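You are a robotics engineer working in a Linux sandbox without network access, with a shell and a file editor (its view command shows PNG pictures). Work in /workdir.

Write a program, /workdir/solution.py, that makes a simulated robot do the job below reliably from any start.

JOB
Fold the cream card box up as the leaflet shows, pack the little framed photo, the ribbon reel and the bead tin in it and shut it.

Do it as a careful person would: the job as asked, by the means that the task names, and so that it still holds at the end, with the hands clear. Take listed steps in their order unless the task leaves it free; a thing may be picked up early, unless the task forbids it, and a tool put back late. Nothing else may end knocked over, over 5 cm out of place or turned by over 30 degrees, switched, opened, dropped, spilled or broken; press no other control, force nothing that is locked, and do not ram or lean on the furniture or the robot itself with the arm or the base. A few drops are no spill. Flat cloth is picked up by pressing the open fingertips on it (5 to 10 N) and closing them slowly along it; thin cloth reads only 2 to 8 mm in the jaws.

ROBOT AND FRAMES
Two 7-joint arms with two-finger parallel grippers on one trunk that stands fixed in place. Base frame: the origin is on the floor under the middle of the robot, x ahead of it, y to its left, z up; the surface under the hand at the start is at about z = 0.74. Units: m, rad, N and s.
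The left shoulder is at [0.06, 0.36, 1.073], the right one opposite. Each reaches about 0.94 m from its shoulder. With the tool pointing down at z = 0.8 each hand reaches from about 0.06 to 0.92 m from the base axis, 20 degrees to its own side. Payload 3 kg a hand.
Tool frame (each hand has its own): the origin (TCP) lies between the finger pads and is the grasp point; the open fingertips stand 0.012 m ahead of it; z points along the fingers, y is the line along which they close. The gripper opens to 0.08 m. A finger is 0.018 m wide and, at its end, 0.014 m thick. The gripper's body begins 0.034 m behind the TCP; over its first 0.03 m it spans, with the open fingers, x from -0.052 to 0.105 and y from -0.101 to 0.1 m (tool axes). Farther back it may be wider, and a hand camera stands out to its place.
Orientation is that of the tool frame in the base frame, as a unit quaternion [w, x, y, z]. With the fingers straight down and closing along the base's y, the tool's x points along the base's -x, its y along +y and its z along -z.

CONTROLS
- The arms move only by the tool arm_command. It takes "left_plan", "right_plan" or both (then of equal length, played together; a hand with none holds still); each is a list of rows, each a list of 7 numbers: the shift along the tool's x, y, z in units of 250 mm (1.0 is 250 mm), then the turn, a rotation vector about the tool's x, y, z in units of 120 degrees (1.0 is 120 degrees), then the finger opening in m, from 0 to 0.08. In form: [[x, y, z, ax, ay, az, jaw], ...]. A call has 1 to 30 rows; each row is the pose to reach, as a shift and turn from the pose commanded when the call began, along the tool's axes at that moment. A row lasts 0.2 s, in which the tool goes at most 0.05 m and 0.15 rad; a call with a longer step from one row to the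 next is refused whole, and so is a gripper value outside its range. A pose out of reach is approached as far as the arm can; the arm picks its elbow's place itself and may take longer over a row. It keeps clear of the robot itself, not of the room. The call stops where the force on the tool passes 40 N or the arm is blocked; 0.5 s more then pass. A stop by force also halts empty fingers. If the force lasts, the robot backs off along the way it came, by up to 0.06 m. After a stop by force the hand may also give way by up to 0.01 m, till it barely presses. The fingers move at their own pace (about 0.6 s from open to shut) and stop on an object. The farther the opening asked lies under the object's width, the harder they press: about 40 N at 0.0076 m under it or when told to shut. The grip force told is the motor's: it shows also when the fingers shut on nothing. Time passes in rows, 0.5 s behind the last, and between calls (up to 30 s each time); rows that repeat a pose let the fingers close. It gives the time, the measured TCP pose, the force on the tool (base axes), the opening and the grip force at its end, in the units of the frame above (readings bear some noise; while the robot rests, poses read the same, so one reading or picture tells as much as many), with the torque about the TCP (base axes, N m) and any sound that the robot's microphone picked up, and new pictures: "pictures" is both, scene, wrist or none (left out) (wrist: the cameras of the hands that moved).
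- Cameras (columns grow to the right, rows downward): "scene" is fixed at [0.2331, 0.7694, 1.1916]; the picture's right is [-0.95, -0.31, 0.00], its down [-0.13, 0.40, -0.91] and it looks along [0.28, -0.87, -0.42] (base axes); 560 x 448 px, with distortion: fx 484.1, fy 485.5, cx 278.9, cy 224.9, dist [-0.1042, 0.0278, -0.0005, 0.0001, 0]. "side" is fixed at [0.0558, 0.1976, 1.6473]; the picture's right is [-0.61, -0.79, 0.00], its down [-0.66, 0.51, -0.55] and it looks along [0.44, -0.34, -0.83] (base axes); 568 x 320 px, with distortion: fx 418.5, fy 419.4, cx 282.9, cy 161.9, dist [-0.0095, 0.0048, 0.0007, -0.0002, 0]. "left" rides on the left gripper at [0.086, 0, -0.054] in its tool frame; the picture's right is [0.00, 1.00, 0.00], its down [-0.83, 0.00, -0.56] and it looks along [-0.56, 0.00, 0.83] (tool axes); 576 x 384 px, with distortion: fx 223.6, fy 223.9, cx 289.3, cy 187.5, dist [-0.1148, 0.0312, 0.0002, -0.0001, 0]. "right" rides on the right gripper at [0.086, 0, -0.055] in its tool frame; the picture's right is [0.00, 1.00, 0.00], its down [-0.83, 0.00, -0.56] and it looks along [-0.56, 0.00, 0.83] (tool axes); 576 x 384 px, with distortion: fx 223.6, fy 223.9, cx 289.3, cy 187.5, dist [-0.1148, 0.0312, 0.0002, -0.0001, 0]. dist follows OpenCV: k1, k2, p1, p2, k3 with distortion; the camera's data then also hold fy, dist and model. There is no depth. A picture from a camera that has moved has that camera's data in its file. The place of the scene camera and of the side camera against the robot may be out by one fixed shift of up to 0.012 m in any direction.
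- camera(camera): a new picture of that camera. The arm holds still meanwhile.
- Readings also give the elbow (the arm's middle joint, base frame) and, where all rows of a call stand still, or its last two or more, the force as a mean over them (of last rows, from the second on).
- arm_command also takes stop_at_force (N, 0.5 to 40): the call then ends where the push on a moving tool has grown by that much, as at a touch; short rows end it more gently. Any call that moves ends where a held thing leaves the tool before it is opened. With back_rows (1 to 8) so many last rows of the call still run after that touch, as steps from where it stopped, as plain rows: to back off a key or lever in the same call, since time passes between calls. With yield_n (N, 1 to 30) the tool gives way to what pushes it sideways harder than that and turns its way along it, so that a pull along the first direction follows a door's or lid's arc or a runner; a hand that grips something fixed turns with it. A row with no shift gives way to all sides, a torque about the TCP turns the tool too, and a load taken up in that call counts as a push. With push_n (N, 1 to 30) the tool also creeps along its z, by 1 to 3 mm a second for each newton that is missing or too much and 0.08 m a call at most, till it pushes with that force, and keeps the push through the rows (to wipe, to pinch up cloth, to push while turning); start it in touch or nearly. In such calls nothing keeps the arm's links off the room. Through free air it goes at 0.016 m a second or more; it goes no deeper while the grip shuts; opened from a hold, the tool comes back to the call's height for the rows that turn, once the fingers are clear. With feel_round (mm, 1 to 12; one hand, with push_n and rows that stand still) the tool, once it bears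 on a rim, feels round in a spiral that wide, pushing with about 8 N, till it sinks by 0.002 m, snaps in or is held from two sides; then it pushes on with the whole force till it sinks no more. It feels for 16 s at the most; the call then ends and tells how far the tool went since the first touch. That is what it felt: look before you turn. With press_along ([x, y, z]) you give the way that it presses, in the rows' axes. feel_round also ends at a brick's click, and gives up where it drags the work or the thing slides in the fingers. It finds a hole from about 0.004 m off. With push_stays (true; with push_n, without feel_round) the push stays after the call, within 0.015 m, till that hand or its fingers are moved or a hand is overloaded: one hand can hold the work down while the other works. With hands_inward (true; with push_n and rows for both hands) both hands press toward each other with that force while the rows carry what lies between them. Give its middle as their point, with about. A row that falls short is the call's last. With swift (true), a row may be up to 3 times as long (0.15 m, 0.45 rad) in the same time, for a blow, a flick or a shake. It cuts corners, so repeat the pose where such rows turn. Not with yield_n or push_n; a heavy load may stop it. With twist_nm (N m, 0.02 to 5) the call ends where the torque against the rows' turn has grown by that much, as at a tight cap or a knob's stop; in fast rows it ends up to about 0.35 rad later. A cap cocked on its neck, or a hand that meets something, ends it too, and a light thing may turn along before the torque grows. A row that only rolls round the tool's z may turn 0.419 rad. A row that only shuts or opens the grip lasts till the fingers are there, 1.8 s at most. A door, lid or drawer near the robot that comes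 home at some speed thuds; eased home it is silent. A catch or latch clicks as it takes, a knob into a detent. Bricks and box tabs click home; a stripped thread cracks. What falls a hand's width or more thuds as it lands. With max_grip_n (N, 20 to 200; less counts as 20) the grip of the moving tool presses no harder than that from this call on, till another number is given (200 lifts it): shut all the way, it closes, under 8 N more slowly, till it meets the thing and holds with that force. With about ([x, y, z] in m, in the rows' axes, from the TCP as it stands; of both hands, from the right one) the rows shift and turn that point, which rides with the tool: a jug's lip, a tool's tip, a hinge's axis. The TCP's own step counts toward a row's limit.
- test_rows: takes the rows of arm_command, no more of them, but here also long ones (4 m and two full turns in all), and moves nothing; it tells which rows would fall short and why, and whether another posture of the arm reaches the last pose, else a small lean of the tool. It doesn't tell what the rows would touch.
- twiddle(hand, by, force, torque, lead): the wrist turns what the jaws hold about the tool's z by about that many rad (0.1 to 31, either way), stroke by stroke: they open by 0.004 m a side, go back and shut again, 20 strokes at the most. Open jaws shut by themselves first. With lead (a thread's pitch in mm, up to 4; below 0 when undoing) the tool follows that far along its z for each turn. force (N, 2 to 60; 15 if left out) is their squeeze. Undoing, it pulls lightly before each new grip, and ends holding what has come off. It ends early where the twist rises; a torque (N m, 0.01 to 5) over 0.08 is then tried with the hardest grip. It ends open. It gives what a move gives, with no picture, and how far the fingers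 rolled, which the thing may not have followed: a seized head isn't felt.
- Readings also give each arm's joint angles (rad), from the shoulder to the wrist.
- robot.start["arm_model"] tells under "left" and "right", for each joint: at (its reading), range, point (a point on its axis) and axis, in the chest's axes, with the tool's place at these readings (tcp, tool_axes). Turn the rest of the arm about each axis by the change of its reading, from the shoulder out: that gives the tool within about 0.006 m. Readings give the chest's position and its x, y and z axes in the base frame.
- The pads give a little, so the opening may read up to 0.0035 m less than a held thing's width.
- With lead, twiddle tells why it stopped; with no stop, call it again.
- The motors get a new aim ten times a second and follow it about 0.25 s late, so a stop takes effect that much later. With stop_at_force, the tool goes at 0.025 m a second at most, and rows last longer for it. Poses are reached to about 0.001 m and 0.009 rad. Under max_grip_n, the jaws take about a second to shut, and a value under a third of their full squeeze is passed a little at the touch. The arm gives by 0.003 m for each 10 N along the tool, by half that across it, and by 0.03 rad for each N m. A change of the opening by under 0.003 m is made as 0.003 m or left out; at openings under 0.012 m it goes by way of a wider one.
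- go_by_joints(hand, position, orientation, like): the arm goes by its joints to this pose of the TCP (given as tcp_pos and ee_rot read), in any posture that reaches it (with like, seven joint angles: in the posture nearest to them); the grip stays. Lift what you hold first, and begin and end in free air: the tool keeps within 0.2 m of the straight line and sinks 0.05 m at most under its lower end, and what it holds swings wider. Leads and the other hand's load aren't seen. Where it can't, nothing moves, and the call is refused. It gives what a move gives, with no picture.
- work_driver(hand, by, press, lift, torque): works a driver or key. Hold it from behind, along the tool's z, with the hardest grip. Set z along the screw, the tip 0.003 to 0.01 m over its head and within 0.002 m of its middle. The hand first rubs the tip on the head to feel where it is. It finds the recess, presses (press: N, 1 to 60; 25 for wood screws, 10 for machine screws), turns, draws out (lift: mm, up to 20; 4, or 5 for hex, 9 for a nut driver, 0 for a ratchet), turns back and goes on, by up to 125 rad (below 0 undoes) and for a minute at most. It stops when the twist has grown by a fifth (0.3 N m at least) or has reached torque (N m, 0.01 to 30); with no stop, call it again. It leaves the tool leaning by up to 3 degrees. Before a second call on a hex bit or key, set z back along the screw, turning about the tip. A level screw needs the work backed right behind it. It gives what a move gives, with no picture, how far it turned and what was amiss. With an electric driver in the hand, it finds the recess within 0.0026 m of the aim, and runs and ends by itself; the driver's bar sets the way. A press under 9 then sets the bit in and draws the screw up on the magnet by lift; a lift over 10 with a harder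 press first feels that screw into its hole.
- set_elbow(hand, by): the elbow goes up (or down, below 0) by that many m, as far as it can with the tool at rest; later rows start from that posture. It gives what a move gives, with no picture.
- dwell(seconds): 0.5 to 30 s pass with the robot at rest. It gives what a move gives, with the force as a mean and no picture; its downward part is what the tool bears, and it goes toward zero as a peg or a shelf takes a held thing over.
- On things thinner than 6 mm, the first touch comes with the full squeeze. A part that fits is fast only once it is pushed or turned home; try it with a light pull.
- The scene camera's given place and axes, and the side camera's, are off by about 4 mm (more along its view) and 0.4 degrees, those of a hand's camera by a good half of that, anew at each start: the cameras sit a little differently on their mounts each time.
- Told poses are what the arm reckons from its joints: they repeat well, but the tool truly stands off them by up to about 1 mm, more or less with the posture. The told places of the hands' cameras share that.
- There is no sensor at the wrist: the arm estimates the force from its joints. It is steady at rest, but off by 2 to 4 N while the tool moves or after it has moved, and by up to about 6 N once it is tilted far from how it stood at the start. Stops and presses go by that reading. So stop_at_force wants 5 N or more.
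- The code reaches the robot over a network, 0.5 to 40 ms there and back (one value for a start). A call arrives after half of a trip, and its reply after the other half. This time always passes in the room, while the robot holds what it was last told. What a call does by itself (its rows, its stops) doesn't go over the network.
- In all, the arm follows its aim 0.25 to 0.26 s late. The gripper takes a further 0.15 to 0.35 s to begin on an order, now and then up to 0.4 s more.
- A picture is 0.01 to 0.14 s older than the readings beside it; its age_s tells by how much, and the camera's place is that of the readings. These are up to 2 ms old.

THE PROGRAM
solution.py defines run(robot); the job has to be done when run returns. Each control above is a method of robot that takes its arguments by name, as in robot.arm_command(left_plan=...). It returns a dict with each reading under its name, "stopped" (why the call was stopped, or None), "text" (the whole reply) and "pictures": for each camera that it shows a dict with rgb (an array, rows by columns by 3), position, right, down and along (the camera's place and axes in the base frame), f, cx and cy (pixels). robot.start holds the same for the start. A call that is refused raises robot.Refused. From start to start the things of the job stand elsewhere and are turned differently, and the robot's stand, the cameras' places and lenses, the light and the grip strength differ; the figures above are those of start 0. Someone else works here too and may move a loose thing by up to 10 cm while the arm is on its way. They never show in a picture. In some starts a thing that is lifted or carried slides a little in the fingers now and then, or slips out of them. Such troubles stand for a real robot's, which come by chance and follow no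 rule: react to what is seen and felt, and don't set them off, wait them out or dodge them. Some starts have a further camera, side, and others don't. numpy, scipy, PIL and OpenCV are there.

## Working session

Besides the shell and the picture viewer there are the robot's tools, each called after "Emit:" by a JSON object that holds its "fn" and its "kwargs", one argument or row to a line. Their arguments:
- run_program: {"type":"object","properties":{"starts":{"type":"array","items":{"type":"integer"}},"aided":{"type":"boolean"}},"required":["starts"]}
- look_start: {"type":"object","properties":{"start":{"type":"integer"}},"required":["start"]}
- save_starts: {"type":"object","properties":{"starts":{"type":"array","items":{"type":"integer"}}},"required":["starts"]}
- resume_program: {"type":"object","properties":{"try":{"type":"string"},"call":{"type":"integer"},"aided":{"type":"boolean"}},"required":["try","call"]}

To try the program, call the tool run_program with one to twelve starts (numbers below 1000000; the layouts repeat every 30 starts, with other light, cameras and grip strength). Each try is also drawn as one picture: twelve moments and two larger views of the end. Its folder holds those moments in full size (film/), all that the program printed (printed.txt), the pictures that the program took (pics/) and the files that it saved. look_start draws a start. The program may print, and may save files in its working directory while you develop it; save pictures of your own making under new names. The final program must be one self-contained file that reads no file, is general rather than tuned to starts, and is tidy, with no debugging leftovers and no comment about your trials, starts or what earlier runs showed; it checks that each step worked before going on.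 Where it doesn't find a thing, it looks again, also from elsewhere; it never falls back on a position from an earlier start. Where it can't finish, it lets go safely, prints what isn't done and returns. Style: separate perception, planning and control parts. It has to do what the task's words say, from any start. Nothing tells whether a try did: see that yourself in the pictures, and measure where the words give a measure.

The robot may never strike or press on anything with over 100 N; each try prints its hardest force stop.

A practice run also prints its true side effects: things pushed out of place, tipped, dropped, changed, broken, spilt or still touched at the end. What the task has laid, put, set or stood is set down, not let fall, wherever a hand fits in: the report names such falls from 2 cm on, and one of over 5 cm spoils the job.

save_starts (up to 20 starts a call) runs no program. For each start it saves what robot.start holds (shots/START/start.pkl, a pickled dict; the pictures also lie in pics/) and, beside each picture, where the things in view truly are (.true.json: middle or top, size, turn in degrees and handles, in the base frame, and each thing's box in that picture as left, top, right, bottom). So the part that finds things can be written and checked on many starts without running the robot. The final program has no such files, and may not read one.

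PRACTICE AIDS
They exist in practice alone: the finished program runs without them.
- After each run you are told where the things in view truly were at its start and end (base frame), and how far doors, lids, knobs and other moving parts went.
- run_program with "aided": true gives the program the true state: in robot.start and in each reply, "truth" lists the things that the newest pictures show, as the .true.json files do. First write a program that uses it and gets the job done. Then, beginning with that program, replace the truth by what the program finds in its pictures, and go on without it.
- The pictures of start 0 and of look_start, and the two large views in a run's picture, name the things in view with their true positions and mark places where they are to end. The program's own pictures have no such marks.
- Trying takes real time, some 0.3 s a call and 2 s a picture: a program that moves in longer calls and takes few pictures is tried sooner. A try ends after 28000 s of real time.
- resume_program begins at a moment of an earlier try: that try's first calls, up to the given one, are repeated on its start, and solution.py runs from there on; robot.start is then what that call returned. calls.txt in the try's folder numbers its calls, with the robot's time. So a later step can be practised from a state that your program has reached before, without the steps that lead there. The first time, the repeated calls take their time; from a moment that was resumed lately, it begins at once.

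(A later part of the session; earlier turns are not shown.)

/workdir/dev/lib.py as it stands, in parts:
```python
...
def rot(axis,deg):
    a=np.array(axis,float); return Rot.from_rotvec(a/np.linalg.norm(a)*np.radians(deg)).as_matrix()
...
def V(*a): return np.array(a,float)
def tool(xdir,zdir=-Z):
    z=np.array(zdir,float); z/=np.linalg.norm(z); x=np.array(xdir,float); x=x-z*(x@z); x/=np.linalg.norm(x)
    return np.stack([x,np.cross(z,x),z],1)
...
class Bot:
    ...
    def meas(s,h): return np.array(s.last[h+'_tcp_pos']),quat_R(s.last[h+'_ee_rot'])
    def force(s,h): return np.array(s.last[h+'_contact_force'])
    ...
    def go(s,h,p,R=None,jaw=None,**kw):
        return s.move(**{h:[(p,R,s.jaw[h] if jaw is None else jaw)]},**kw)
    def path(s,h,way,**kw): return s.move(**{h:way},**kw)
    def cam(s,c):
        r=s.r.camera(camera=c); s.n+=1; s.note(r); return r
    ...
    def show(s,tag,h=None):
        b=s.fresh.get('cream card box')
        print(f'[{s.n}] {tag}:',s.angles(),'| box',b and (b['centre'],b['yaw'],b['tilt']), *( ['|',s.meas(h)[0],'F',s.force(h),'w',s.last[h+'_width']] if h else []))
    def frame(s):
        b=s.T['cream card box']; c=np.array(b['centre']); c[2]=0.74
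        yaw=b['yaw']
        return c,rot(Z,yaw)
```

```bash
cd /workdir; ls runs/018_start5/film runs/018_start5/pics; python3 -c "
from PIL import Image
import glob
fs=sorted(glob.glob('runs/018_start5/film/*.png'))[-4:]
M=Image.new('RGB',(1400,1000))
for k,f in enumerate(fs):
    a=Image.open(f); w,h=a.size
    M.paste(a.crop((int(w*0.3),int(h*0.45),int(w*0.8),int(h*0.87))).resize((700,500),Image.LANCZOS),((k%2)*700,(k//2)*500))
M.save('out/m1.png')"; grep -o '"name": "cream card box left [a-z]* ear"[^}]*' runs/018_start5/pics/*.json | head
```

```text
runs/018_start5/film:
00_0s.png
01_12s.png
02_24s.png
03_40s.png
04_52s.png
05_83s.png
06_96s.png
07_109s.png
08_122s.png
09_150s.png
10_178s.png
11_178s.png

runs/018_start5/pics:
000_left.json
000_left.png
000_right.json
000_right.png
000_scene.json
000_scene.png
000_side.json
000_side.png
109_scene.json
109_scene.png
```

View /workdir/out/m1.png

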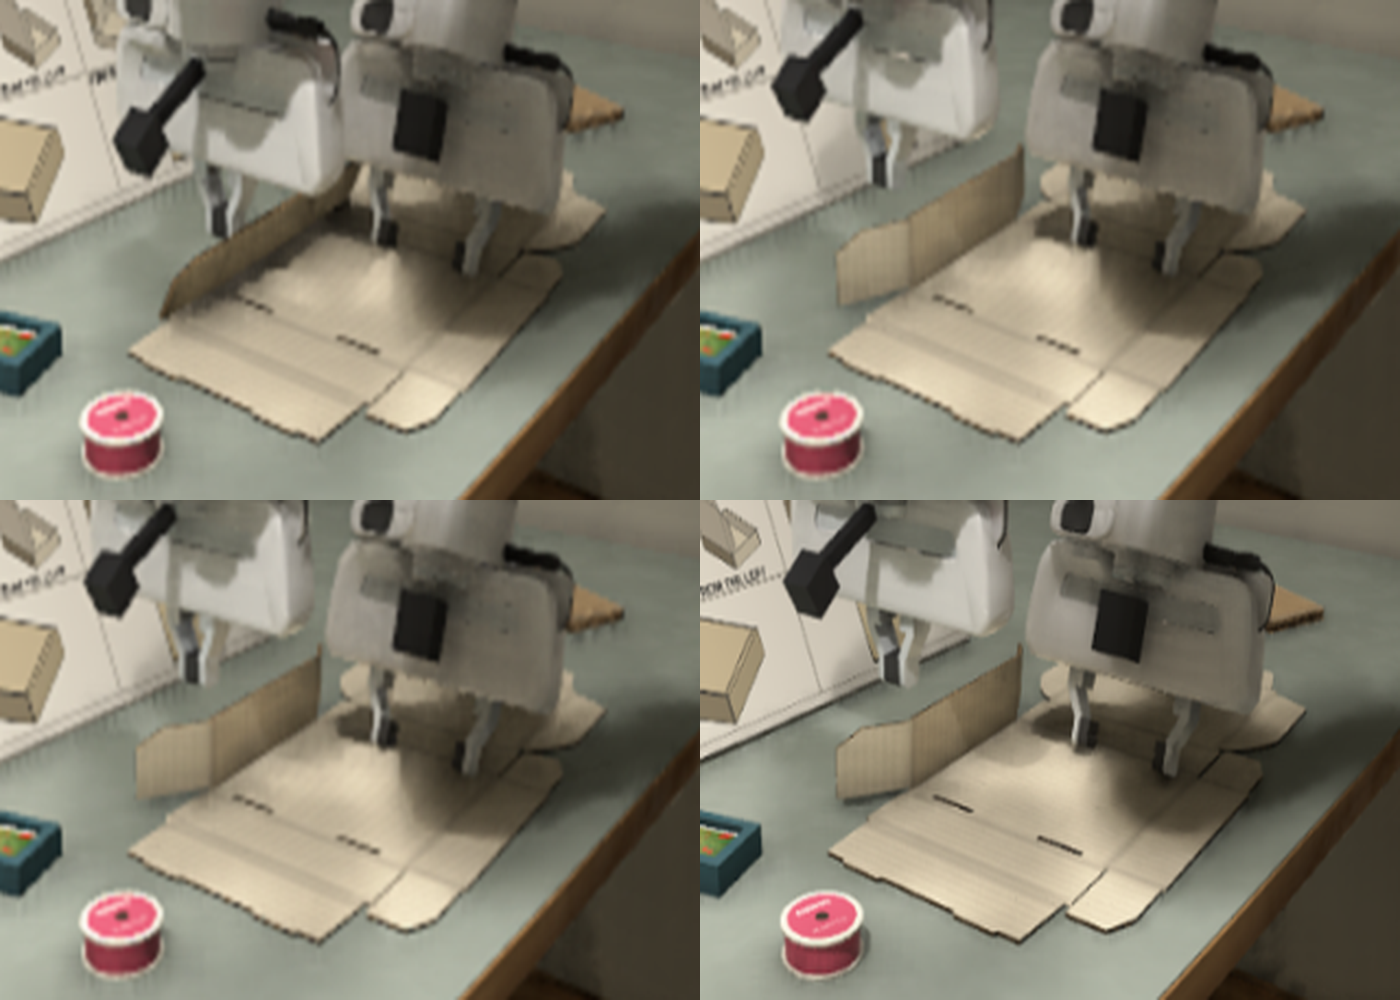

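```bash
cd /workdir; cat dev/mk.sh; cat > dev/s2.py <<'EOF'

def cs(a): a=np.radians(a); return np.cos(a),np.sin(a)
def D(a): return V(*cs(a))
class Job:
    def __init__(j,robot):
        j.b=Bot(robot); j.r=robot
        if 'cream card box' not in j.b.T: j.b.cam('side')
        j.upd()
        j.F,j.Bk=('left','right') if j.ey[1]<0 else ('right','left')
        j.near=1 if j.ex[0]<0 else -1
    def upd(j):
        j.c,j.B=j.b.frame(); j.ex,j.ey=j.B[:,0],j.B[:,1]
    def ang(j,name): return j.b.T['cream card box '+name]['now']
    def W(j,x,y,z): return j.c+j.B@V(x,y,z)/1000
    def loc(j,h,pt=V(0,0,0)):
        p,R=j.b.meas(h); return (j.B.T@(p+R@pt-j.c)*1000).round(1)
    def out(j,h): return -j.ey if h==j.F else j.ey
    def travel(j,h,p,R,jaw,z=0.87):
        b=j.b; p0,R0=b.cmd[h]; z=max(z,p[2])
        way=[(V(p0[0],p0[1],z),R0,b.jaw[h])] if p0[2]<z-0.005 else []
        o='left' if h=='right' else 'right'; po=b.cmd[o][0]
        yb=lambda q:(q-po)@j.out(h)
        turn=np.linalg.norm(Rot.from_matrix(R0.T@R).as_rotvec())>0.3
        need=0.24 if turn else 0.19
        if (turn or np.linalg.norm((p-p0)[:2])>0.08) and min(yb(p),yb(p0))<need:
            way+=[(V(*(q+j.out(h)*max(0,need-yb(q)))[:2],z),Q,jaw) for q,Q in ((p0,R0),(p,R))]
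        b.path(h,way+[(V(p[0],p[1],z),R,jaw),(p+Z*0.012,R,jaw),(p+Z*0.004,R,jaw),(p,R,jaw)],free=True)
    def give(j,h,p,F):
        r=V(p[0]-0.06,p[1]-(0.36 if h=='left' else -0.36),0); r/=np.linalg.norm(r)
        return (0.47*F+0.06*F[2]*Z+0.154*(r*F[2]+Z*(r@F)))/1000
    def hold(j,h,x,y,cam,jaw=0.08,n=28,lean=0):
        b=j.b; R=rot(np.cross(Z,cam),lean)@tool(cam)
        pt=V(0.0087*np.sign(lean),0,0.012)
        P=lambda z: j.W(x,y,z)-R@pt
        j.travel(h,P(9),R,jaw)
        b.path(h,[(P(3),R),(P(3)+j.give(h,P(3),-Z*n),R)],step=0.003); print('  hold',b.force(h))
    def up(j,h,dz=0.08,**kw): j.b.go(h,j.b.meas(h)[0]+V(0,0,dz),**kw)
    def park(j,h):
        j.travel(h,j.W(0,-220 if h==j.F else 330,160),j.b.cmd[h][1],j.b.jaw[h],z=0.9)
    def plane(j,h,O,e,cam,jaw=0.0):
        """2-D frame (u along e, z up) at box point O for the outer face of the leading finger"""
        e=j.B@V(*e); R=tool(cam); sg=np.sign(R[:,1]@e); O=j.W(*O)
        def pt(jaw): return V(0,-sg*(0.013+jaw/2),0.012)
        def P(u,z,jaw=jaw): return (O+(e*u+Z*z)/1000-R@pt(jaw),R,jaw)
        def uz():
            p,Rm=j.b.meas(h); q=(p+Rm@pt(j.b.jaw[h])-O)*1000; return V(q@e,q[2]).round(1)
        return P,uz
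    def lift(j,h,O,e,cam,L,N=11,top=70):
        b=j.b; P,uz=j.plane(h,O,e,cam); ew=j.B@V(*e)
        j.travel(h,*P(L-32,9))
        b.path(h,[P(L-32,1.5)],step=0.002); z0=uz()[1]-3
        b.path(h,[P(L-32,7+z0),P(L+4.5,7+z0),P(L+4.5,2+z0)],step=0.012); err=uz()-V(L+4.5,2+z0)
        z=z0+0.6-err[1]
        def arc(a,du=0,n=N):
            C,S=cs(a); rr=L-0.5
            p,R,jw=P(du+rr*C+0.8*S,z+0.8+rr*S-0.8*C)
            return (p+j.give(h,p,-n*(ew*C+Z*S)),R,jw)
        b.path(h,[P(L+4.5,z),arc(0,n=0),arc(0,n=N*0.6)],step=0.002); q=uz(); print('  edge',z0.round(1),q,b.force(h))
        du=q[0]-(L-0.5)
        b.path(h,[arc(a,du,np.interp(a,[20,60],[N,7])) for a in np.arange(0,top+1,7)]); b.show(f'lift {uz()}',h)
        return du+0.5,z0
    def fold(j,h,O,e,cam,L,peaks,N=11,r=32,top=70):
        b=j.b; du,z0=j.lift(h,O,e,cam,L,N,top)
        P,uz=j.plane(h,O,e,cam); ew=j.B@V(*e)
        def A(a,r=r,n=0):
            C,S=cs(a); p,R,jw=P(du+r*C+1.5*S+max(0,(105-a))*0.07,z0+1.5+r*S-1.5*C)
            return (p+j.give(h,p,n*(-ew*S+Z*C)),R,jw)
        way=[P(du+18,L+12),P(du+L+8,L),P(du+L+8,8),A(20)]; a0=20
        for pk in peaks:
            way+=[A(a,n=5) for a in np.linspace(a0,pk,int((pk-a0)/9)+2)[1:]]+[A(pk,n=5)]
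            b.path(h,way); b.show('peak',h)
            a0=pk*0.45
            way=[A(a) for a in np.linspace(pk,a0,7)[1:]]
        b.path(h,way+[A(a0,L+20)]); b.show('folded')
    def side(j,s,peaks=(150,150)):
        j.upd()
        j.fold(j.F,(s*86.5,-50,0),(s,0,0),j.out(j.F),45.5,peaks)
    def ear(j,h,s,t,peak=150,r=36):
        b=j.b; j.upd()
        C,S=cs(j.ang('right side' if s>0 else 'left side'))
        es=V(s*C,0,S); ns=V(-s*S,0,C); ty=V(0,t,0); H=V(s*86.5,t*73.2,1.5)+10*es
        R=tool(j.out(h))
        def A(a,r=r,gap=0,dz=0):
            c,sn=cs(a); d=ty*c+ns*sn; m=ty*sn-ns*c
            mh=m*V(1,1,0); mh/=np.linalg.norm(mh)+1e-9
            q=H+d*r+mh*(1.5+gap+0.8*(13*abs(mh[0])+8.7*abs(mh[1])))
            return (j.W(q[0],q[1],max(q[2],9)+12+dz),R,0.0)
        j.travel(h,*A(-40,gap=14))
        b.path(h,[A(a) for a in np.linspace(-40,peak,17)]+[A(peak)]); b.show('ear',h)
        b.path(h,[A(a) for a in np.linspace(peak,55,6)]+[A(55,dz=60)]); b.show('ear off')
    def chain(j,phi,beta,d):
        """point on the inner wall's pushed face, d from its hinge (u outward from the front hinge)"""
        a=phi+beta
        return V(0,1.5)+45.1*D(phi)+6.7*D(phi+beta/2)+d*D(a)+1.5*D(a-90)
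    def front(j,x):
        b=j.b; h=j.F; j.upd(); cam=np.sign(x)*j.ex
        du,z0=j.lift(h,(x,-125,0),(0,-1,0),cam,49.5)
        P,uz=j.plane(h,(x,-76.6,0),(0,-1,0),cam)
        def C(phi,beta,jaw=0.0):
            a=phi+beta
            if a<105: q=j.chain(phi,beta,46)-13*D(105)
            else: q=j.chain(phi,beta,33)
            q=q-V(np.interp(a,[170,190],[0,13]),0)
            return P(q[0]+du,max(4,q[1]+z0),jaw)
        b.path(h,[P(70,62),P(108,50),P(108,5),C(0,20),C(0,30),C(0,40),C(0,50),C(8,55),C(16,55)]); b.show('c16',h)
        b.path(h,[C(p,55) for p in range(24,49,8)]); b.show('c48',h)
        b.path(h,[C(p,55) for p in range(55,91,7)]); b.show('c90',h)
        b.path(h,[C(90,t,0.04) for t in range(60,91,10)]+[C(90,90,0.04)]*2,pics='scene'); b.show('b90',h)
        def S(beta,d=31):
            q=j.chain(90,beta,d); jaw=1.5+1.0-q[0]
            return P(q[0]-13+du,q[1]+z0,jaw/1000)
        for bt in (105,120,135,150,165,180):
            r=b.path(h,[S(bt-7),S(bt),S(bt),S(bt)]); b.show(f'b{bt}',h)
        p,R,_=S(180)
        r=b.path(h,[(p,R,0.004)]*3,pics='scene'); b.show('shut',h)
        b.path(h,[(p,R,0.03)]*3); b.show('open',h)
        j.up(h,0.07,pics='both'); b.show('up',h)
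EOF
cat > dev/e5.py <<'EOF'
def run(robot):
    j=Job(robot); b=j.b
    for s in (j.near,-j.near):
        j.upd(); j.hold(j.Bk,0,97,-s*j.ex); j.side(s)
        j.park(j.F)
    if min(j.ang('left side'),j.ang('right side'))<40: return
    j.upd(); j.hold(j.Bk,0,235,j.ey,jaw=0.06,n=15)
    for s,t in ((1,-1),(-1,-1),(-1,1),(1,1)): j.ear(j.F,s,t)
    j.park(j.F); j.upd()
    j.hold(j.Bk,-j.near*22,97,-j.near*j.ex)
    j.front(j.near*47)
    j.park(j.F); j.park(j.Bk)
    b.cam('scene'); b.show('end'); b.cam('side'); b.show('end')
EOF
sh dev/mk.sh dev/s2.py dev/e5.py
```

```text
#!/bin/bash
cat /workdir/dev/lib.py "$@" > /workdir/solution.py
```

Emit:
{"fn": "run_program", "kwargs": {
  "starts": [5],
  "aided": true
}}

```text
start 5: the program ran to its end; ended at 172 s after 67 calls; force stops 4, the hardest at 40 N; side effects: gb box front is still touched; picture: runs/025_start5/film.png
truly, at the start (base frame, m): cream card box middle [0.512, -0.013, 0.741], turned -177.0 degrees; little framed photo middle [0.645, 0.23, 0.748], turned -71.0 degrees; cream card box inside top [0.512, -0.014, 0.743], turned -177.0 degrees; ribbon reel middle [0.509, 0.235, 0.749], turned -103.0 degrees; bead tin middle [0.553, -0.365, 0.749], turned -85.0 degrees; cream card box lid middle [0.521, -0.206, 0.741], turned to 0.0 degrees (shut 90.0, open 0.0); cream card box right lid wing middle [0.422, -0.213, 0.741], turned to 0.0 degrees (shut 90.0, open 0.0); cream card box back wall middle [0.516, -0.112, 0.741], turned to -0.0 degrees (shut 90.0, open 0.0); cream card box lid flap middle [0.525, -0.295, 0.741], turned to 0.0 degrees (shut 90.0, open 0.0); cream card box right back ear middle [0.408, -0.117, 0.741], turned to 0.0 degrees (shut 90.0, open 0.0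); cream card box left front ear middle [0.616, 0.094, 0.741], turned to -0.0 degrees (shut 90.0, open 0.0); cream card box inner wall middle [0.504, 0.138, 0.741], turned to 0.0 degrees (shut 90.0, open 0.0); cream card box left lid wing middle [0.62, -0.204, 0.741], turned to 0.0 degrees (shut 90.0, open 0.0); cream card box wall top middle [0.506, 0.112, 0.741], turned to -0.0 degrees (shut 90.0, open 0.0); cream card box front wall middle [0.507, 0.086, 0.741], turned to -0.0 degrees (shut 90.0, open 0.0); cream card box left back ear middle [0.625, -0.106, 0.741], turned to 0.0 degrees (shut 90.0, open 0.0)
truly, at the end (base frame, m): cream card box middle [0.276, -0.136, 0.741], turned -134.0 degrees; little framed photo middle [0.645, 0.23, 0.748], turned -71.0 degrees; cream card box inside top [0.277, -0.137, 0.743], turned -134.0 degrees; ribbon reel middle [0.509, 0.235, 0.749], turned -103.0 degrees; bead tin middle [0.555, -0.419, 0.749], turned -83.0 degrees; cream card box lid flap middle [0.478, -0.334, 0.742], turned to 0.4 degrees (shut 90.0, open 0.0); cream card box left front ear middle [0.271, 0.005, 0.761], turned to 1.1 degrees (shut 90.0, open 0.0); cardboard base middle [0.606, -0.524, 0.745], turned 75.0 degrees; cream card box left side middle [0.344, -0.066, 0.761], turned to 58.1 degrees (shut 90.0, open 0.0); cream card box right lid wing middle [0.347, -0.344, 0.742], turned to 0.5 degrees (shut 90.0, open 0.0); cream card box lid middle [0.414, -0.271, 0.742], turned to 0.0 degrees (shut 90.0, open 0.0); cream card box inner wall middle [0.168, -0.031, 0.743], turned to 0.9 degrees (shut 90.0, open 0.0); cream card box left lid wing middle [0.485, -0.202, 0.742], turned to 0.4 degrees (shut 90.0, open 0.0); cream card box wall top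 middle [0.186, -0.049, 0.742], turned to 0.7 degrees (shut 90.0, open 0.0); cream card box front wall middle [0.204, -0.067, 0.742], turned to 0.8 degrees (shut 90.0, open 0.0); cream card box right back ear middle [0.281, -0.271, 0.763], turned to -0.8 degrees (shut 90.0, open 0.0)
truly, parts that move: cream card box lid turns from 90 (shut) to 0 (open) degrees: 0 at the start, -1.4 to 0.1 on the way, 0 at the end; cream card box right lid wing turns from 90 (shut) to 0 (open) degrees: 0 at the start, 0 to 0.5 on the way, 0.5 at the end; cream card box back wall turns from 90 (shut) to 0 (open) degrees: -0 at the start, -2.3 to -0 on the way, -0 at the end; cream card box lid flap turns from 90 (shut) to 0 (open) degrees: 0 at the start, 0 to 0.5 on the way, 0.4 at the end; cream card box right back ear turns from 90 (shut) to 0 (open) degrees: 0 at the start, -13.9 to 0.1 on the way, -0.8 at the end; cream card box left front ear turns from 90 (shut) to 0 (open) degrees: -0 at the start, -9 to 1.4 on the way, 1.1 at the end; cream card box inner wall turns from 90 (shut) to 0 (open) degrees: 0 at the start, 0 to 1 on the way, 0.9 at the end; cream card box left lid wing turns from 90 (shut) to 0 (open) degrees: 0 at the start, 0 to 0.4 on the way, 0.4 at the end
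 pose is now the measured one
  edge -1.2 [46.6  0.4] [-1.1 -0.2  1. ]
[50] lift [16.  42.9]: Ls=62.4 RFe=45.2 LFe=1.2 LBe=-1.4 T=0.7 I=0.9 | box ([0.281, -0.131, 0.741], -138.0, 0) | [0.3027 0.0343 0.795 ] F [ 1.1 -0.1  0.3] w 0.0
[51] c16: Ls=62.4 RFe=45.2 LFe=1.2 LBe=-1.4 T=0.7 I=0.9 | box ([0.281, -0.131, 0.741], -138.0, 0) | [0.3028 0.0367 0.8004] F [ 0.1 -0.9  1. ] w 0.0
[52] c48: Ls=62.4 RFe=45.2 LFe=1.2 LBe=-1.4 T=0.7 I=0.9 | box ([0.28, -0.131, 0.741], -138.0, 0) | [ 0.3138 -0.0032  0.8247] F [0.2 0.5 1.2] w 0.0
[53] c90: Ls=62.4 RFe=45.2 LFe=1.2 LBe=-1.4 T=0.7 I=0.9 | box ([0.28, -0.131, 0.741], -138.0, 0) | [ 0.3307 -0.0564  0.8234] F [ 0.3 -0.3  0.8] w 0.0
[54] b90: Ls=62.4 RFe=45.2 LFe=1.2 LBe=-1.4 T=0.7 I=0.9 | box ([0.281, -0.131, 0.741], -138.0, 0) | [ 0.3298 -0.051   0.8032] F [-0.3  0.3  1.2] w 0.04
[55] b105: Ls=62.4 RFe=45.2 LFe=1.2 LBe=-1.4 T=0.7 I=0.9 | box ([0.28, -0.131, 0.741], -138.0, 0) | [ 0.3313 -0.0566  0.7947] F [0.4 0.2 1.1] w 0.04
[56] b120: Ls=52.1 RFe=45.2 LFe=1.2 LBe=-1.4 T=0.7 I=0.9 B=-1.3 | box ([0.275, -0.138, 0.747], -138.0, 4) | [ 0.3308 -0.0556  0.7865] F [-0.3 -0.4  2.3] w 0.0371
[57] b135: Ls=48.7 RFe=45.2 LFe=1.2 LBe=-1.4 F=0.8 T=0.7 I=0.9 B=-1.4 | box ([0.275, -0.143, 0.757], -137.0, 11) | [ 0.3297 -0.0535  0.7794] F [ 0.4 -0.9  2. ] w 0.0319
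[58] b150: Ls=46.4 RFe=45.2 LFe=1.2 LBe=-1.4 F=0.8 T=0.7 I=0.9 B=-1.6 L=-0.6 | box ([0.274, -0.144, 0.764], -137.0, 17) | [ 0.3291 -0.0506  0.773 ] F [ 0.2 -0.3  2. ] w 0.0259
[59] b165: Ls=45.9 LFe=1.2 LBe=-1.4 F=0.8 T=0.7 I=0.9 B=-1.6 L=-0.7 | box ([0.276, -0.145, 0.77], -137.0, 21) | [ 0.3278 -0.0478  0.7691] F [ 0.2 -1.5  2.1] w 0.0189
[60] b180: Ls=43.9 LFe=1.2 LBe=-1.4 F=0.8 T=0.7 I=0.9 B=-1.8 L=-0.8 | box ([0.277, -0.144, 0.772], -136.0, 23) | [ 0.3265 -0.0441  0.7665] F [-0.1 -0.8  2.4] w 0.0108
[61] shut: Ls=43.1 LFe=1.2 LBe=-1.4 F=0.8 T=0.7 I=0.9 B=-1.9 L=-0.9 | box ([0.275, -0.142, 0.77], -137.0, 22) | [ 0.3268 -0.0436  0.7664] F [-0.3 -0.1  2.8] w 0.0036
[62] open: Ls=42.1 LFe=1.1 LBe=-1.4 F=0.8 T=0.7 I=0.9 B=-2.3 L=-1.4 | box ([0.275, -0.137, 0.769], -135.0, 20) | [ 0.3267 -0.0437  0.7668] F [-0.4 -1.   2.6] w 0.0294
[63] up: Ls=58.0 RFe=45.1 LFe=1.1 LBe=-1.4 F=0.8 T=0.7 I=0.9 | box ([0.276, -0.135, 0.741], -134.0, 0) | [ 0.327  -0.0434  0.8367] F [-0.7 -0.1  0.1] w 0.0295
[66] end: Ls=58.1 LFe=1.1 RBe=-0.8 F=0.8 T=0.7 I=0.9 | box ([0.276, -0.136, 0.741], -134.0, 0)
[67] end: Ls=58.1 LFe=1.1 RBe=-0.8 F=0.8 T=0.7 I=0.9 | box ([0.276, -0.136, 0.741], -134.0, 0)
```

```bash
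cd /workdir; head -40 runs/025_start5/printed.txt | cut -c1-210
```

```text
  hold [-1.  -2.2 32.2]
  edge 0.7 [44.4  2.2] [-5.  -3.5  0. ]
[8] lift [17.7 41.9]: Rs=63.2 | box ([0.513, -0.013, 0.741], -178.0, 0) | [0.3923 0.0321 0.794 ] F [-6.6 -1.4  4.6] w 0.0
[9] peak: Rs=141.6 RFe=-13.5 RBe=-13.4 | box ([0.513, -0.013, 0.741], -178.0, 0) | [0.4376 0.0329 0.775 ] F [-5.7  0.6 13.7] w 0.0
[10] peak: Rs=141.7 RFe=-13.9 RBe=-13.9 | box ([0.513, -0.013, 0.741], -178.0, 0) | [0.4365 0.0333 0.7741] F [-4.3 -1.7 12. ] w 0.0
[11] folded: Rs=75.3 RFe=-1.1 RBe=-1.1 | box ([0.513, -0.013, 0.741], -178.0, 0)
  hold [-1.1 -0.8 32.4]
  edge 0.8 [44.3  1.9] [5.9 0.  0.4]
[20] lift [16.5 42.6]: Rs=75.3 Ls=65.3 RBe=-1.1 | box ([0.51, -0.013, 0.741], -177.0, 0) | [0.626  0.0425 0.7947] F [5.3 0.2 3. ] w 0.0
[21] peak: Rs=75.3 Ls=138.9 LFe=-7.8 RBe=-1.1 LBe=-7.8 | box ([0.51, -0.013, 0.741], -177.0, 0) | [0.5833 0.0394 0.7757] F [ 2.8 -0.2 10.8] w 0.0
[22] peak: Rs=75.3 Ls=139.5 LFe=-9.0 RBe=-1.1 LBe=-9.0 | box ([0.51, -0.013, 0.741], -177.0, 0) | [0.5834 0.0393 0.7752] F [4.6 0.6 9.9] w 0.0
[23] folded: Rs=75.3 Ls=74.4 RBe=-1.1 | box ([0.51, -0.013, 0.741], -177.0, 0)
  hold [-1.9 -0.8 17.2]
   ! 28 stopped in row 16 (right hand): the force on the tool passed its limit at 40 N (the readings are from after the stop); the commanded pose is now the measured one
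[28] ear: Rs=85.8 RFe=75.5 RBe=-0.7 T=0.8 I=1.0 | box ([0.53, -0.034, 0.741], 180.0, 0) | [0.4545 0.0593 0.7717] F [0.3 0.1 1.7] w 0.0
[29] ear off: RFe=45.9 RBe=-0.7 T=0.8 I=1.0 | box ([0.53, -0.048, 0.742], -179.0, 0)
[31] ear: Ls=77.1 LFe=1.4 RBe=-0.7 T=0.8 | box ([0.482, -0.093, 0.741], -173.0, 0) | [0.5891 0.003  0.7678] F [ 1.5 -0.5  3.4] w 0.0
[32] ear off: Ls=74.4 LFe=1.4 RBe=-0.7 T=0.8 I=1.0 | box ([0.479, -0.093, 0.742], -172.0, 0)
   ! 34 left hand out of reach, approached as far as the arm can: row 1 (row 1: the arm would meet the other arm; short by 0.014 m and 0.0 rad)
[34] ear: Rs=75.1 Ls=74.4 LFe=1.4 RBe=-0.7 | box ([0.479, -0.093, 0.742], -172.0, 0) | [ 0.6219 -0.1552  0.7601] F [ 1.  -0.3  1.3] w 0.0
   ! 35 left hand out of reach, approached as far as the arm can: row 4 (row 4: the arm would meet the other arm; short by 0.011 m and 0.0 rad)
[35] ear off: Rs=74.9 Ls=88.8 LFe=1.2 RBe=-0.7 LBe=4.1 | box ([0.412, -0.103, 0.742], -161.0, 0)
   ! 36 left hand out of reach, approached as far as the arm can: row 1 (row 1: the arm would meet the other arm; short by 0.007 m and 0.0 rad)
   ! 37 left hand out of reach, approached as far as the arm can: row 1 (row 1: the arm would meet the other arm; short by 0.039 m and 0.035 rad)
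[37] ear: Rs=74.9 Ls=75.8 LFe=1.2 RBe=-0.7 LBe=1.3 | box ([0.411, -0.103, 0.742], -161.0, 0) | [ 0.5416 -0.144   0.7969] F [ 1.1 -0.7  1.1] w 0.0
   ! 38 left hand out of reach, approached as far as the arm can: row 1 (row 1: the arm would meet the other arm; short by 0.044 m and 0.052 rad)
[38] ear off: Rs=74.9 Ls=75.8 LFe=1.2 RBe=-0.7 LBe=1.3 | box ([0.411, -0.103, 0.742], -161.0, 0)
   ! 39 left hand out of reach, approached as far as the arm can: row 1 (row 1: the arm would meet the other arm; short by 0.034 m and 0.0 rad)
   ! 40 right hand out of reach, approached as far as the arm can: row 25 (row 25: the arm would meet the other arm; short by 0.041 m and 0.0 rad) | stopped in row 25 (right hand): the force on the tool passed 
   ! 41 stopped in row 15 (right hand): the force on the tool passed its limit at 40 N (the readings are from after the stop) (hand on the other arm); the commanded pose is now the measured one
  hold [-1.3 -0.4 -0.6]
   ! 42 stopped in row 2 (right hand): the force on the tool passed its limit at 40 N (the readings are from after the stop); the commanded pose is now the measured one
  edge -1.2 [46.6  0.4] [-1.1 -0.2  1. ]
[50] lift [16.  42.9]: Ls=62.4 RFe=45.2 LFe=1.2 LBe=-1.4 T=0.7 I=0.9 | box ([0.281, -0.131, 0.741], -138.0, 0) | [0.3027 0.0343 0.795 ] F [ 1.1 -0.1  0.3] w 0.0
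[51] c16: Ls=62.4 RFe=45.2 LFe=1.2 LBe=-1.4 T=0.7 I=0.9 | box ([0.281, -0.131, 0.741], -138.0, 0) | [0.3028 0.0367 0.8004] F [ 0.1 -0.9  1. ] w 0.0
[52] c48: Ls=62.4 RFe=45.2 LFe=1.2 LBe=-1.4 T=0.7 I=0.9 | box ([0.28, -0.131, 0.741], -138.0, 0) | [ 0.3138 -0.0032  0.8247] F [0.2 0.5 1.2] w 0.0
[53] c90: Ls=62.4 RFe=45.2 LFe=1.2 LBe=-1.4 T=0.7 I=0.9 | box ([0.28, -0.131, 0.741], -138.0, 0) | [ 0.3307 -0.0564  0.8234] F [ 0.3 -0.3  0.8] w 0.0
[54] b90: Ls=62.4 RFe=45.2 LFe=1.2 LBe=-1.4 T=0.7 I=0.9 | box ([0.281, -0.131, 0.741], -138.0, 0) | [ 0.3298 -0.051   0.8032] F [-0.3  0.3  1.2] w 0.04
[55] b105: Ls=62.4 RFe=45.2 LFe=1.2 LBe=-1.4 T=0.7 I=0.9 | box ([0.28, -0.131, 0.741], -138.0, 0) | [ 0.3313 -0.0566  0.7947] F [0.4 0.2 1.1] w 0.04
[56] b120: Ls=52.1 RFe=45.2 LFe=1.2 LBe=-1.4 T=0.7 I=0.9 B=-1.3 | box ([0.275, -0.138, 0.747], -138.0, 4) | [ 0.3308 -0.0556  0.7865] F [-0.3 -0.4  2.3] w 0.0371
```

```bash
cd /workdir; sed -n 22,32p runs/025_start5/calls.txt | cut -c1-200; cat > dev/e6.py <<'EOF'
def run(robot):
    j=Job(robot); b=j.b; h=j.F; s,t=1,-1
    print(j.F,j.loc(h),j.loc(j.Bk),b.force(j.Bk))
    C,S=cs(75.3); r=36
    es=V(s*C,0,S); ns=V(-s*S,0,C); ty=V(0,t,0); H=V(s*86.5,t*73.2,1.5)+10*es
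    R=tool(j.out(h))
    def A(a,r=r,gap=0,dz=0):
        c,sn=cs(a); d=ty*c+ns*sn; m=ty*sn-ns*c
        mh=m*V(1,1,0); mh/=np.linalg.norm(mh)+1e-9
        q=H+d*r+mh*(1.5+gap+0.8*(13*abs(mh[0])+8.7*abs(mh[1])))
        return (j.W(q[0],q[1],max(q[2],9)+12+dz),R,0.0)
    for a in range(-40,151,12):
        rr=b.path(h,[A(a)],pics='scene' if a in (56,80,104) else 'none'); b.show(f'{a} {b.force(j.Bk)}',h)
        if rr['stopped']: b.cam('scene'); break
EOF
sh dev/mk.sh dev/s2.py dev/e6.py
```

```text
22 62.6 s arm_command
23 64.5 s arm_command
24 67.4 s arm_command
25 71.8 s arm_command
26 73.3 s arm_command
27 75.8 s arm_command
28 79.4 s arm_command
29 81.5 s arm_command
30 84.4 s arm_command
31 88.6 s arm_command
32 90.7 s arm_command
```

Emit:
{"fn": "resume_program", "kwargs": {
  "try": "025_start5",
  "call": 27,
  "aided": true
}}

```text
start 5: the program ran to its end; ended at 87 s after 16 calls; force stops 1, the hardest at 40 N; side effects: gb box lid is still touched; gb box right front ear is still touched; picture: runs/026_start5/film.png
truly, at the start (base frame, m): cream card box middle [0.512, -0.013, 0.741], turned -177.0 degrees; little framed photo middle [0.645, 0.23, 0.748], turned -71.0 degrees; cream card box inside top [0.512, -0.014, 0.743], turned -177.0 degrees; ribbon reel middle [0.509, 0.235, 0.749], turned -103.0 degrees; bead tin middle [0.553, -0.365, 0.749], turned -85.0 degrees; cream card box lid middle [0.521, -0.206, 0.741], turned to 0.0 degrees (shut 90.0, open 0.0); cream card box right lid wing middle [0.422, -0.213, 0.741], turned to 0.0 degrees (shut 90.0, open 0.0); cream card box back wall middle [0.516, -0.112, 0.741], turned to -0.0 degrees (shut 90.0, open 0.0); cream card box lid flap middle [0.525, -0.295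, 0.741], turned to 0.0 degrees (shut 90.0, open 0.0); cream card box right back ear middle [0.408, -0.117, 0.741], turned to 0.0 degrees (shut 90.0, open 0.0); cream card box left front ear middle [0.616, 0.094, 0.741], turned to -0.0 degrees (shut 90.0, open 0.0); cream card box inner wall middle [0.504, 0.138, 0.741], turned to 0.0 degrees (shut 90.0, open 0.0); cream card box left lid wing middle [0.62, -0.204, 0.741], turned to 0.0 degrees (shut 90.0, open 0.0); cream card box wall top middle [0.506, 0.112, 0.741], turned to -0.0 degrees (shut 90.0, open 0.0); cream card box front wall middle [0.507, 0.086, 0.741], turned to -0.0 degrees (shut 90.0, open 0.0); cream card box left back ear middle [0.625, -0.106, 0.741], turned to 0.0 degrees (shut 90.0, open 0.0)
truly, at the end (base frame, m): cream card box middle [0.53, -0.036, 0.742], turned -180.0 degrees; little framed photo middle [0.645, 0.23, 0.748], turned -71.0 degrees; cream card box inside top [0.53, -0.038, 0.743], turned -180.0 degrees; ribbon reel middle [0.509, 0.235, 0.749], turned -103.0 degrees; bead tin middle [0.554, -0.369, 0.749], turned -90.0 degrees; cream card box right front ear middle [0.469, 0.042, 0.766], turned to 79.9 degrees (shut 90.0, open 0.0); cream card box lid middle [0.53, -0.229, 0.741], turned to 0.0 degrees (shut 90.0, open 0.0); cream card box lid flap middle [0.53, -0.319, 0.742], turned to 0.4 degrees (shut 90.0, open 0.0); cream card box front wall middle [0.529, 0.063, 0.742], turned to 0.0 degrees (shut 90.0, open 0.0); cream card box wall top middle [0.529, 0.089, 0.742], turned to 0.8 degrees (shut 90.0, open 0.0); cream card box right side middle [0.441, -0.036, 0.764], turned to 84.9 degrees (shut 90.0, open 0.0); cream card box right lid wing middle [0.431, -0.232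, 0.742], turned to 0.7 degrees (shut 90.0, open 0.0); cream card box inner wall middle [0.529, 0.114, 0.742], turned to 1.0 degrees (shut 90.0, open 0.0); cream card box left lid wing middle [0.629, -0.232, 0.742], turned to 1.4 degrees (shut 90.0, open 0.0); cream card box back wall middle [0.53, -0.135, 0.741], turned to -0.0 degrees (shut 90.0, open 0.0); cream card box right back ear middle [0.441, -0.135, 0.764], turned to -1.0 degrees (shut 90.0, open 0.0)
truly, parts that move: cream card box lid turns from 90 (shut) to 0 (open) degrees: 0 at the start, 0 to 0.3 on the way, 0 at the end; cream card box right lid wing turns from 90 (shut) to 0 (open) degrees: 0 at the start, 0 to 0.7 on the way, 0.7 at the end; cream card box back wall turns from 90 (shut) to 0 (open) degrees: -0 at the start, -0 to 2.4 on the way, -0 at the end; cream card box lid flap turns from 90 (shut) to 0 (open) degrees: 0 at the start, 0 to 0.4 on the way, 0.4 at the end; cream card box right back ear turns from 90 (shut) to 0 (open) degrees: 0 at the start, -13.9 to 0.1 on the way, -1 at the end; cream card box left front ear turns from 90 (shut) to 0 (open) degrees: -0 at the start, -9 to -0 on the way, -0.4 at the end; cream card box inner wall turns from 90 (shut) to 0 (open) degrees: 0 at the start, 0 to 3.5 on the way, 1 at the end; cream card box left lid wing turns from 90 (shut) to 0 (open) degrees: 0 at the start, 0 to 1.4 on the way, 1.4 at the end
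ox ([0.509, -0.013, 0.742], -177.0, 0) | [0.3818 0.0725 0.7608] F [-1.4 -0.3  0.2] w 0.0
[2] -28 [-1.9 -0.5 17.4]: Rs=78.9 RFe=1.9 RBe=-1.1 | box ([0.509, -0.013, 0.742], -177.0, 0) | [0.3851 0.0792 0.7608] F [-1.6 -2.4 -0.3] w 0.0
[3] -16 [-1.8 -0.8 17.4]: Rs=86.1 RFe=5.3 RBe=-1.1 | box ([0.509, -0.013, 0.742], -177.0, 0) | [0.3915 0.0848 0.7611] F [ 0.2 -0.7  1.5] w 0.0
[4] -4 [-1.9 -0.6 17.6]: Rs=92.9 RFe=10.2 RBe=-1.1 | box ([0.509, -0.013, 0.742], -177.0, 0) | [0.3991 0.0901 0.7625] F [-1.  -1.   0.2] w 0.0
[5] 8 [-1.8 -0.7 17.5]: Rs=97.8 RFe=12.7 RBe=-1.1 | box ([0.509, -0.013, 0.742], -177.0, 0) | [0.4055 0.0925 0.7641] F [-1.4 -0.5  1.8] w 0.0
[6] 20 [-1.9 -0.8 17.5]: Rs=104.3 RFe=14.4 RBe=-1.1 F=-2.2 I=0.9 | box ([0.509, -0.013, 0.743], -177.0, 1) | [0.4127 0.0946 0.7663] F [-3.2  0.3 -0.9] w 0.0
[7] 32 [-1.5 -0.9 18.4]: Rs=105.6 RFe=18.5 RBe=-1.1 F=-3.9 T=0.6 I=1.5 B=0.8 | box ([0.512, -0.014, 0.743], -178.0, 1) | [0.4197 0.0945 0.7676] F [-2.7  0.4  0.9] w 0.0
[8] 44 [-0.1 -2.  17.4]: Rs=104.9 RFe=26.2 RBe=-1.1 F=-6.1 T=1.6 I=2.2 B=1.6 | box ([0.515, -0.015, 0.744], -178.0, 2) | [0.428  0.0935 0.769 ] F [-4.7  3.9  1.6] w 0.0
[9] 56 [ 0.9 -3.3 17.1]: Rs=104.1 RFe=35.5 RBe=-1.1 F=-8.7 T=3.0 I=2.7 B=2.3 | box ([0.517, -0.015, 0.745], -179.0, 2) | [0.4354 0.0904 0.7709] F [-3.9  6.4  1.3] w 0.0
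[10] 68 [ 1.4 -6.4 17.3]: Rs=103.9 RFe=41.0 RBe=-1.2 F=-10.8 T=4.8 I=3.5 B=2.4 | box ([0.521, -0.017, 0.745], -179.0, 3) | [0.4417 0.087  0.7719] F [-5.4 13.6  5.3] w 0.0
[11] 80 [  1.4 -10.4  17.4]: Rs=97.4 RFe=56.8 RBe=-1.0 F=-9.3 T=3.7 I=3.2 B=2.2 | box ([0.524, -0.02, 0.744], 180.0, 2) | [0.4473 0.0782 0.7733] F [-2.8 11.7  5.3] w 0.0
[12] 92 [  2.2 -11.5  17.4]: Rs=90.5 RFe=87.5 RBe=-1.0 F=-1.0 T=0.9 I=1.1 | box ([0.526, -0.02, 0.742], 179.0, 0) | [0.4508 0.066  0.771 ] F [-0.7  2.3  0.5] w 0.0
[13] 104 [  1.6 -10.9  17.8]: Rs=92.0 RFe=101.1 RBe=-1.0 F=-1.0 T=0.9 I=1.1 | box ([0.526, -0.02, 0.742], 179.0, 0) | [0.4522 0.0653 0.771 ] F [-3.9 16.   4.7] w 0.0
[14] 116 [  1.5 -13.1  18.1]: Rs=92.0 RFe=99.8 RBe=-1.0 F=-0.9 T=0.9 I=1.1 | box ([0.527, -0.024, 0.742], 179.0, 0) | [0.4528 0.0614 0.7706] F [-5.1 22.6  6.1] w 0.0
   ! 15 stopped in row 1 (right hand): the force on the tool passed its limit at 40 N (the readings are from after the stop); the commanded pose is now the measured one
[15] 128 [-0.4  0.6  4.3]: Rs=85.0 RFe=79.8 RBe=-1.0 T=0.8 I=1.0 Rw=0.7 Lw=1.4 | box ([0.53, -0.036, 0.742], -180.0, 0) | [0.453  0.0545 0.7706] F [ 0.7 -0.8  0.2] w 0.0
```

```bash
cd /workdir; python3 - <<'EOF'
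s=open('dev/s2.py').read()
a=s.index("    def ear(j"); b=s.index("    def chain(j")
s=s[:a]+'''    def ear(j,h,s,t,peak=158,r=38,verbose=False):
        b=j.b; j.upd()
        H=V(s*87.5,t*73.2,0); ty=V(0,t,0); ns=V(-s,0,0)
        def A(a,gap=0,dz=0):
            c,sn=cs(a); d=ty*c+ns*sn; m=ty*sn-ns*c
            c2,s2=cs(np.clip(a,5,140)); cam=j.B@(ty*s2-ns*c2)
            R=rot(np.cross(Z,cam),np.interp(a,[90,140],[10,4]))@tool(cam)
            q=H+d*r+m*(1.5+gap)
            z=np.interp(a,[0,40,90],[7,9,16])+dz
            return (j.W(q[0],q[1],z)-R@V(-0.0087,0,0.012),R,0.0)
        j.travel(h,*A(0,gap=24))
        if verbose:
            for a in np.linspace(0,peak,9): b.path(h,[A(a-10),A(a)]); b.show(f'ear {a}',h)
        else: b.path(h,[A(a) for a in np.linspace(0,peak,15)]+[A(peak)]); b.show('ear',h)
        p,R,_=A(peak)
        b.path(h,[(A(a)[0],R,0.0) for a in np.linspace(peak,55,6)]+[(A(55,dz=60)[0],R,0.0)]); b.show('ear off')
'''+s[b:]
open('dev/s2.py','w').write(s)
EOF
cat > dev/e6.py <<'EOF'
def run(robot):
    j=Job(robot); b=j.b
    j.ear(j.F,1,-1,verbose=True); j.ear(j.F,-1,-1)
    j.park(j.Bk); j.upd(); j.hold(j.F,0,-150,-j.ey,jaw=0.06,n=15)
    j.ear(j.Bk,1,1); j.ear(j.Bk,-1,1)
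    j.park(j.F); j.park(j.Bk); b.cam('scene'); b.show('end')
EOF
sh dev/mk.sh dev/s2.py dev/e6.py
```

```text
(no output)
```

Emit:
{"fn": "resume_program", "kwargs": {
  "try": "025_start5",
  "call": 27,
  "aided": true
}}

```text
start 5: the program ran to its end; ended at 141 s after 29 calls; force stops 1, the hardest at 40 N; side effects: none; picture: runs/027_start5/film.png
truly, at the start (base frame, m): cream card box middle [0.512, -0.013, 0.741], turned -177.0 degrees; little framed photo middle [0.645, 0.23, 0.748], turned -71.0 degrees; cream card box inside top [0.512, -0.014, 0.743], turned -177.0 degrees; ribbon reel middle [0.509, 0.235, 0.749], turned -103.0 degrees; bead tin middle [0.553, -0.365, 0.749], turned -85.0 degrees; cream card box lid middle [0.521, -0.206, 0.741], turned to 0.0 degrees (shut 90.0, open 0.0); cream card box right lid wing middle [0.422, -0.213, 0.741], turned to 0.0 degrees (shut 90.0, open 0.0); cream card box back wall middle [0.516, -0.112, 0.741], turned to -0.0 degrees (shut 90.0, open 0.0); cream card box lid flap middle [0.525, -0.295, 0.741], turned to 0.0 degrees (shut 90.0, open 0.0); cream card box right back ear middle [0.408, -0.117, 0.741], turned to 0.0 degrees (shut 90.0, open 0.0); cream card box left front ear middle [0.616, 0.094, 0.741], turned to -0.0 degrees (shut 90.0, open 0.0); cream card box inner wall middle [0.504, 0.138, 0.741], turned to 0.0 degrees (shut 90.0, open 0.0); cream card box left lid wing middle [0.62, -0.204, 0.741], turned to 0.0 degrees (shut 90.0, open 0.0); cream card box wall top middle [0.506, 0.112, 0.741], turned to -0.0 degrees (shut 90.0, open 0.0); cream card box front wall middle [0.507, 0.086, 0.741], turned to -0.0 degrees (shut 90.0, open 0.0); cream card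 box left back ear middle [0.625, -0.106, 0.741], turned to 0.0 degrees (shut 90.0, open 0.0)
truly, at the end (base frame, m): cream card box middle [0.5, 0.042, 0.741], turned -178.0 degrees; little framed photo middle [0.645, 0.23, 0.748], turned -71.0 degrees; cream card box inside top [0.5, 0.04, 0.743], turned -178.0 degrees; ribbon reel middle [0.507, 0.243, 0.749], turned -108.0 degrees; bead tin middle [0.553, -0.365, 0.749], turned -85.0 degrees; cream card box inner wall middle [0.494, 0.192, 0.742], turned to 0.1 degrees (shut 90.0, open 0.0); cream card box wall top middle [0.495, 0.167, 0.742], turned to 0.0 degrees (shut 90.0, open 0.0); cream card box left front ear middle [0.562, 0.122, 0.771], turned to 80.9 degrees (shut 90.0, open 0.0); cream card box front wall middle [0.496, 0.141, 0.742], turned to 0.0 degrees (shut 90.0, open 0.0); cream card box right front ear middle [0.432, 0.116, 0.771], turned to 81.7 degrees (shut 90.0, open 0.0); cream card box lid flap middle [0.512, -0.241, 0.742], turned to 0.2 degrees (shut 90.0, open 0.0); cream card box left lid wing middle [0.607, -0.15, 0.742], turned to 0.2 degrees (shut 90.0, open 0.0); cream card box lid middle [0.508, -0.151, 0.741], turned to 0.0 degrees (shut 90.0, open 0.0); cream card box left side middle [0.593, 0.046, 0.763], turned to 74.6 degrees (shut 90.0, open 0.0); cardboard base middle [0.608, -0.512, 0.745], turned 70.0 degrees; cream card box right side middle [0.408, 0.038, 0.763], turned to 74.7 degrees (shut 90.0, open 0.0)
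truly, parts that move: cream card box lid turns from 90 (shut) to 0 (open) degrees: 0 at the start, 0 to 0.3 on the way, 0 at the end; cream card box right lid wing turns from 90 (shut) to 0 (open) degrees: 0 at the start, 0 to 0.2 on the way, 0.2 at the end; cream card box back wall turns from 90 (shut) to 0 (open) degrees: -0 at the start, -0 to 0.3 on the way, -0 at the end; cream card box lid flap turns from 90 (shut) to 0 (open) degrees: 0 at the start, 0 to 0.2 on the way, 0.2 at the end; cream card box right back ear turns from 90 (shut) to 0 (open) degrees: 0 at the start, -1.1 to 1.7 on the way, 1.5 at the end; cream card box left front ear turns from 90 (shut) to 0 (open) degrees: -0 at the start, -0.4 to 157.9 on the way, 80.9 at the end; cream card box inner wall turns from 90 (shut) to 0 (open) degrees: 0 at the start, 0 to 0.2 on the way, 0.1 at the end; cream card box left lid wing turns from 90 (shut) to 0 (open) degrees: 0 at the start, 0 to 0.2 on the way, 0.2 at the end
[2] ear 0.0: Rs=76.2 RFe=3.9 | box ([0.509, -0.013, 0.742], -177.0, 0) | [0.4031 0.0943 0.7573] F [-1.1 -0.6  1.4] w 0.0
[3] ear 19.75: Rs=81.0 RFe=18.9 RBe=-1.1 | box ([0.509, -0.013, 0.742], -177.0, 0) | [0.4169 0.0957 0.7585] F [-0.1  1.1  1.1] w 0.0
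[4] ear 39.5: Rs=80.9 RFe=37.7 RBe=-1.1 | box ([0.509, -0.013, 0.742], -177.0, 0) | [0.4299 0.094  0.759 ] F [0.4 0.3 1.2] w 0.0
[5] ear 59.25: Rs=76.9 RFe=59.0 | box ([0.509, -0.013, 0.742], -177.0, 0) | [0.443  0.0874 0.7616] F [-1.6  0.9  0.8] w 0.0
[6] ear 79.0: Rs=75.4 RFe=79.8 | box ([0.509, -0.013, 0.742], -177.0, 0) | [0.4518 0.0768 0.764 ] F [-1.3  0.4  0.5] w 0.0
[7] ear 98.75: Rs=74.7 RFe=99.4 | box ([0.509, -0.013, 0.742], -177.0, 0) | [0.4566 0.0639 0.7666] F [-0.1  1.5  1.2] w 0.0
[8] ear 118.5: Rs=74.6 RFe=118.1 | box ([0.509, -0.013, 0.742], -177.0, 0) | [0.4568 0.0498 0.7666] F [0.6 0.  1.7] w 0.0
[9] ear 138.25: Rs=72.5 RFe=136.8 | box ([0.509, -0.013, 0.742], -177.0, 0) | [0.4526 0.0367 0.7669] F [-0.1  0.1  1.1] w 0.0
[10] ear 158.0: Rs=67.1 RFe=160.7 RBe=-1.1 | box ([0.509, -0.013, 0.743], -177.0, 1) | [0.4417 0.0285 0.7675] F [ 0.8 -0.3  2. ] w 0.0
[11] ear off: Rs=66.9 RFe=81.6 | box ([0.509, -0.013, 0.742], -177.0, 0)
[14] ear: Ls=61.1 RFe=81.5 LFe=157.9 | box ([0.509, -0.013, 0.742], -177.0, 0) | [0.5711 0.0349 0.7669] F [-0.4  0.4  0.4] w 0.0
[15] ear off: Ls=60.2 RFe=81.5 LFe=80.8 | box ([0.509, -0.013, 0.742], -177.0, 0)
  hold [ 0.4  0.5 21.7]
   ! 20 stopped in row 2 (right hand): the force on the tool passed its limit at 40 N (the readings are from after the stop); the commanded pose is now the measured one
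[20] ear: Rs=66.9 Ls=60.2 RFe=81.5 LFe=80.8 RBe=-1.1 | box ([0.509, -0.013, 0.742], -177.0, 0) | [ 0.4015 -0.1311  0.7537] F [-0.7  0.5  1.2] w 0.01
[22] ear off: Rs=75.6 Ls=60.2 RFe=81.2 LFe=80.3 RBe=1.5 | box ([0.561, 0.025, 0.742], -168.0, 0)
[25] ear: Rs=75.0 Ls=81.5 RFe=92.2 LFe=85.6 LBe=3.2 | box ([0.504, 0.045, 0.741], -176.0, 0) | [ 0.6332 -0.0055  0.7678] F [-1.7 -0.3 -0.3] w 0.0
[26] ear off: Rs=74.8 Ls=80.8 RFe=89.8 LFe=81.2 LBe=3.2 | box ([0.5, 0.042, 0.741], -178.0, 0)
[29] end: Rs=74.7 Ls=74.6 RFe=81.7 LFe=80.9 | box ([0.5, 0.042, 0.741], -178.0, 0)
```

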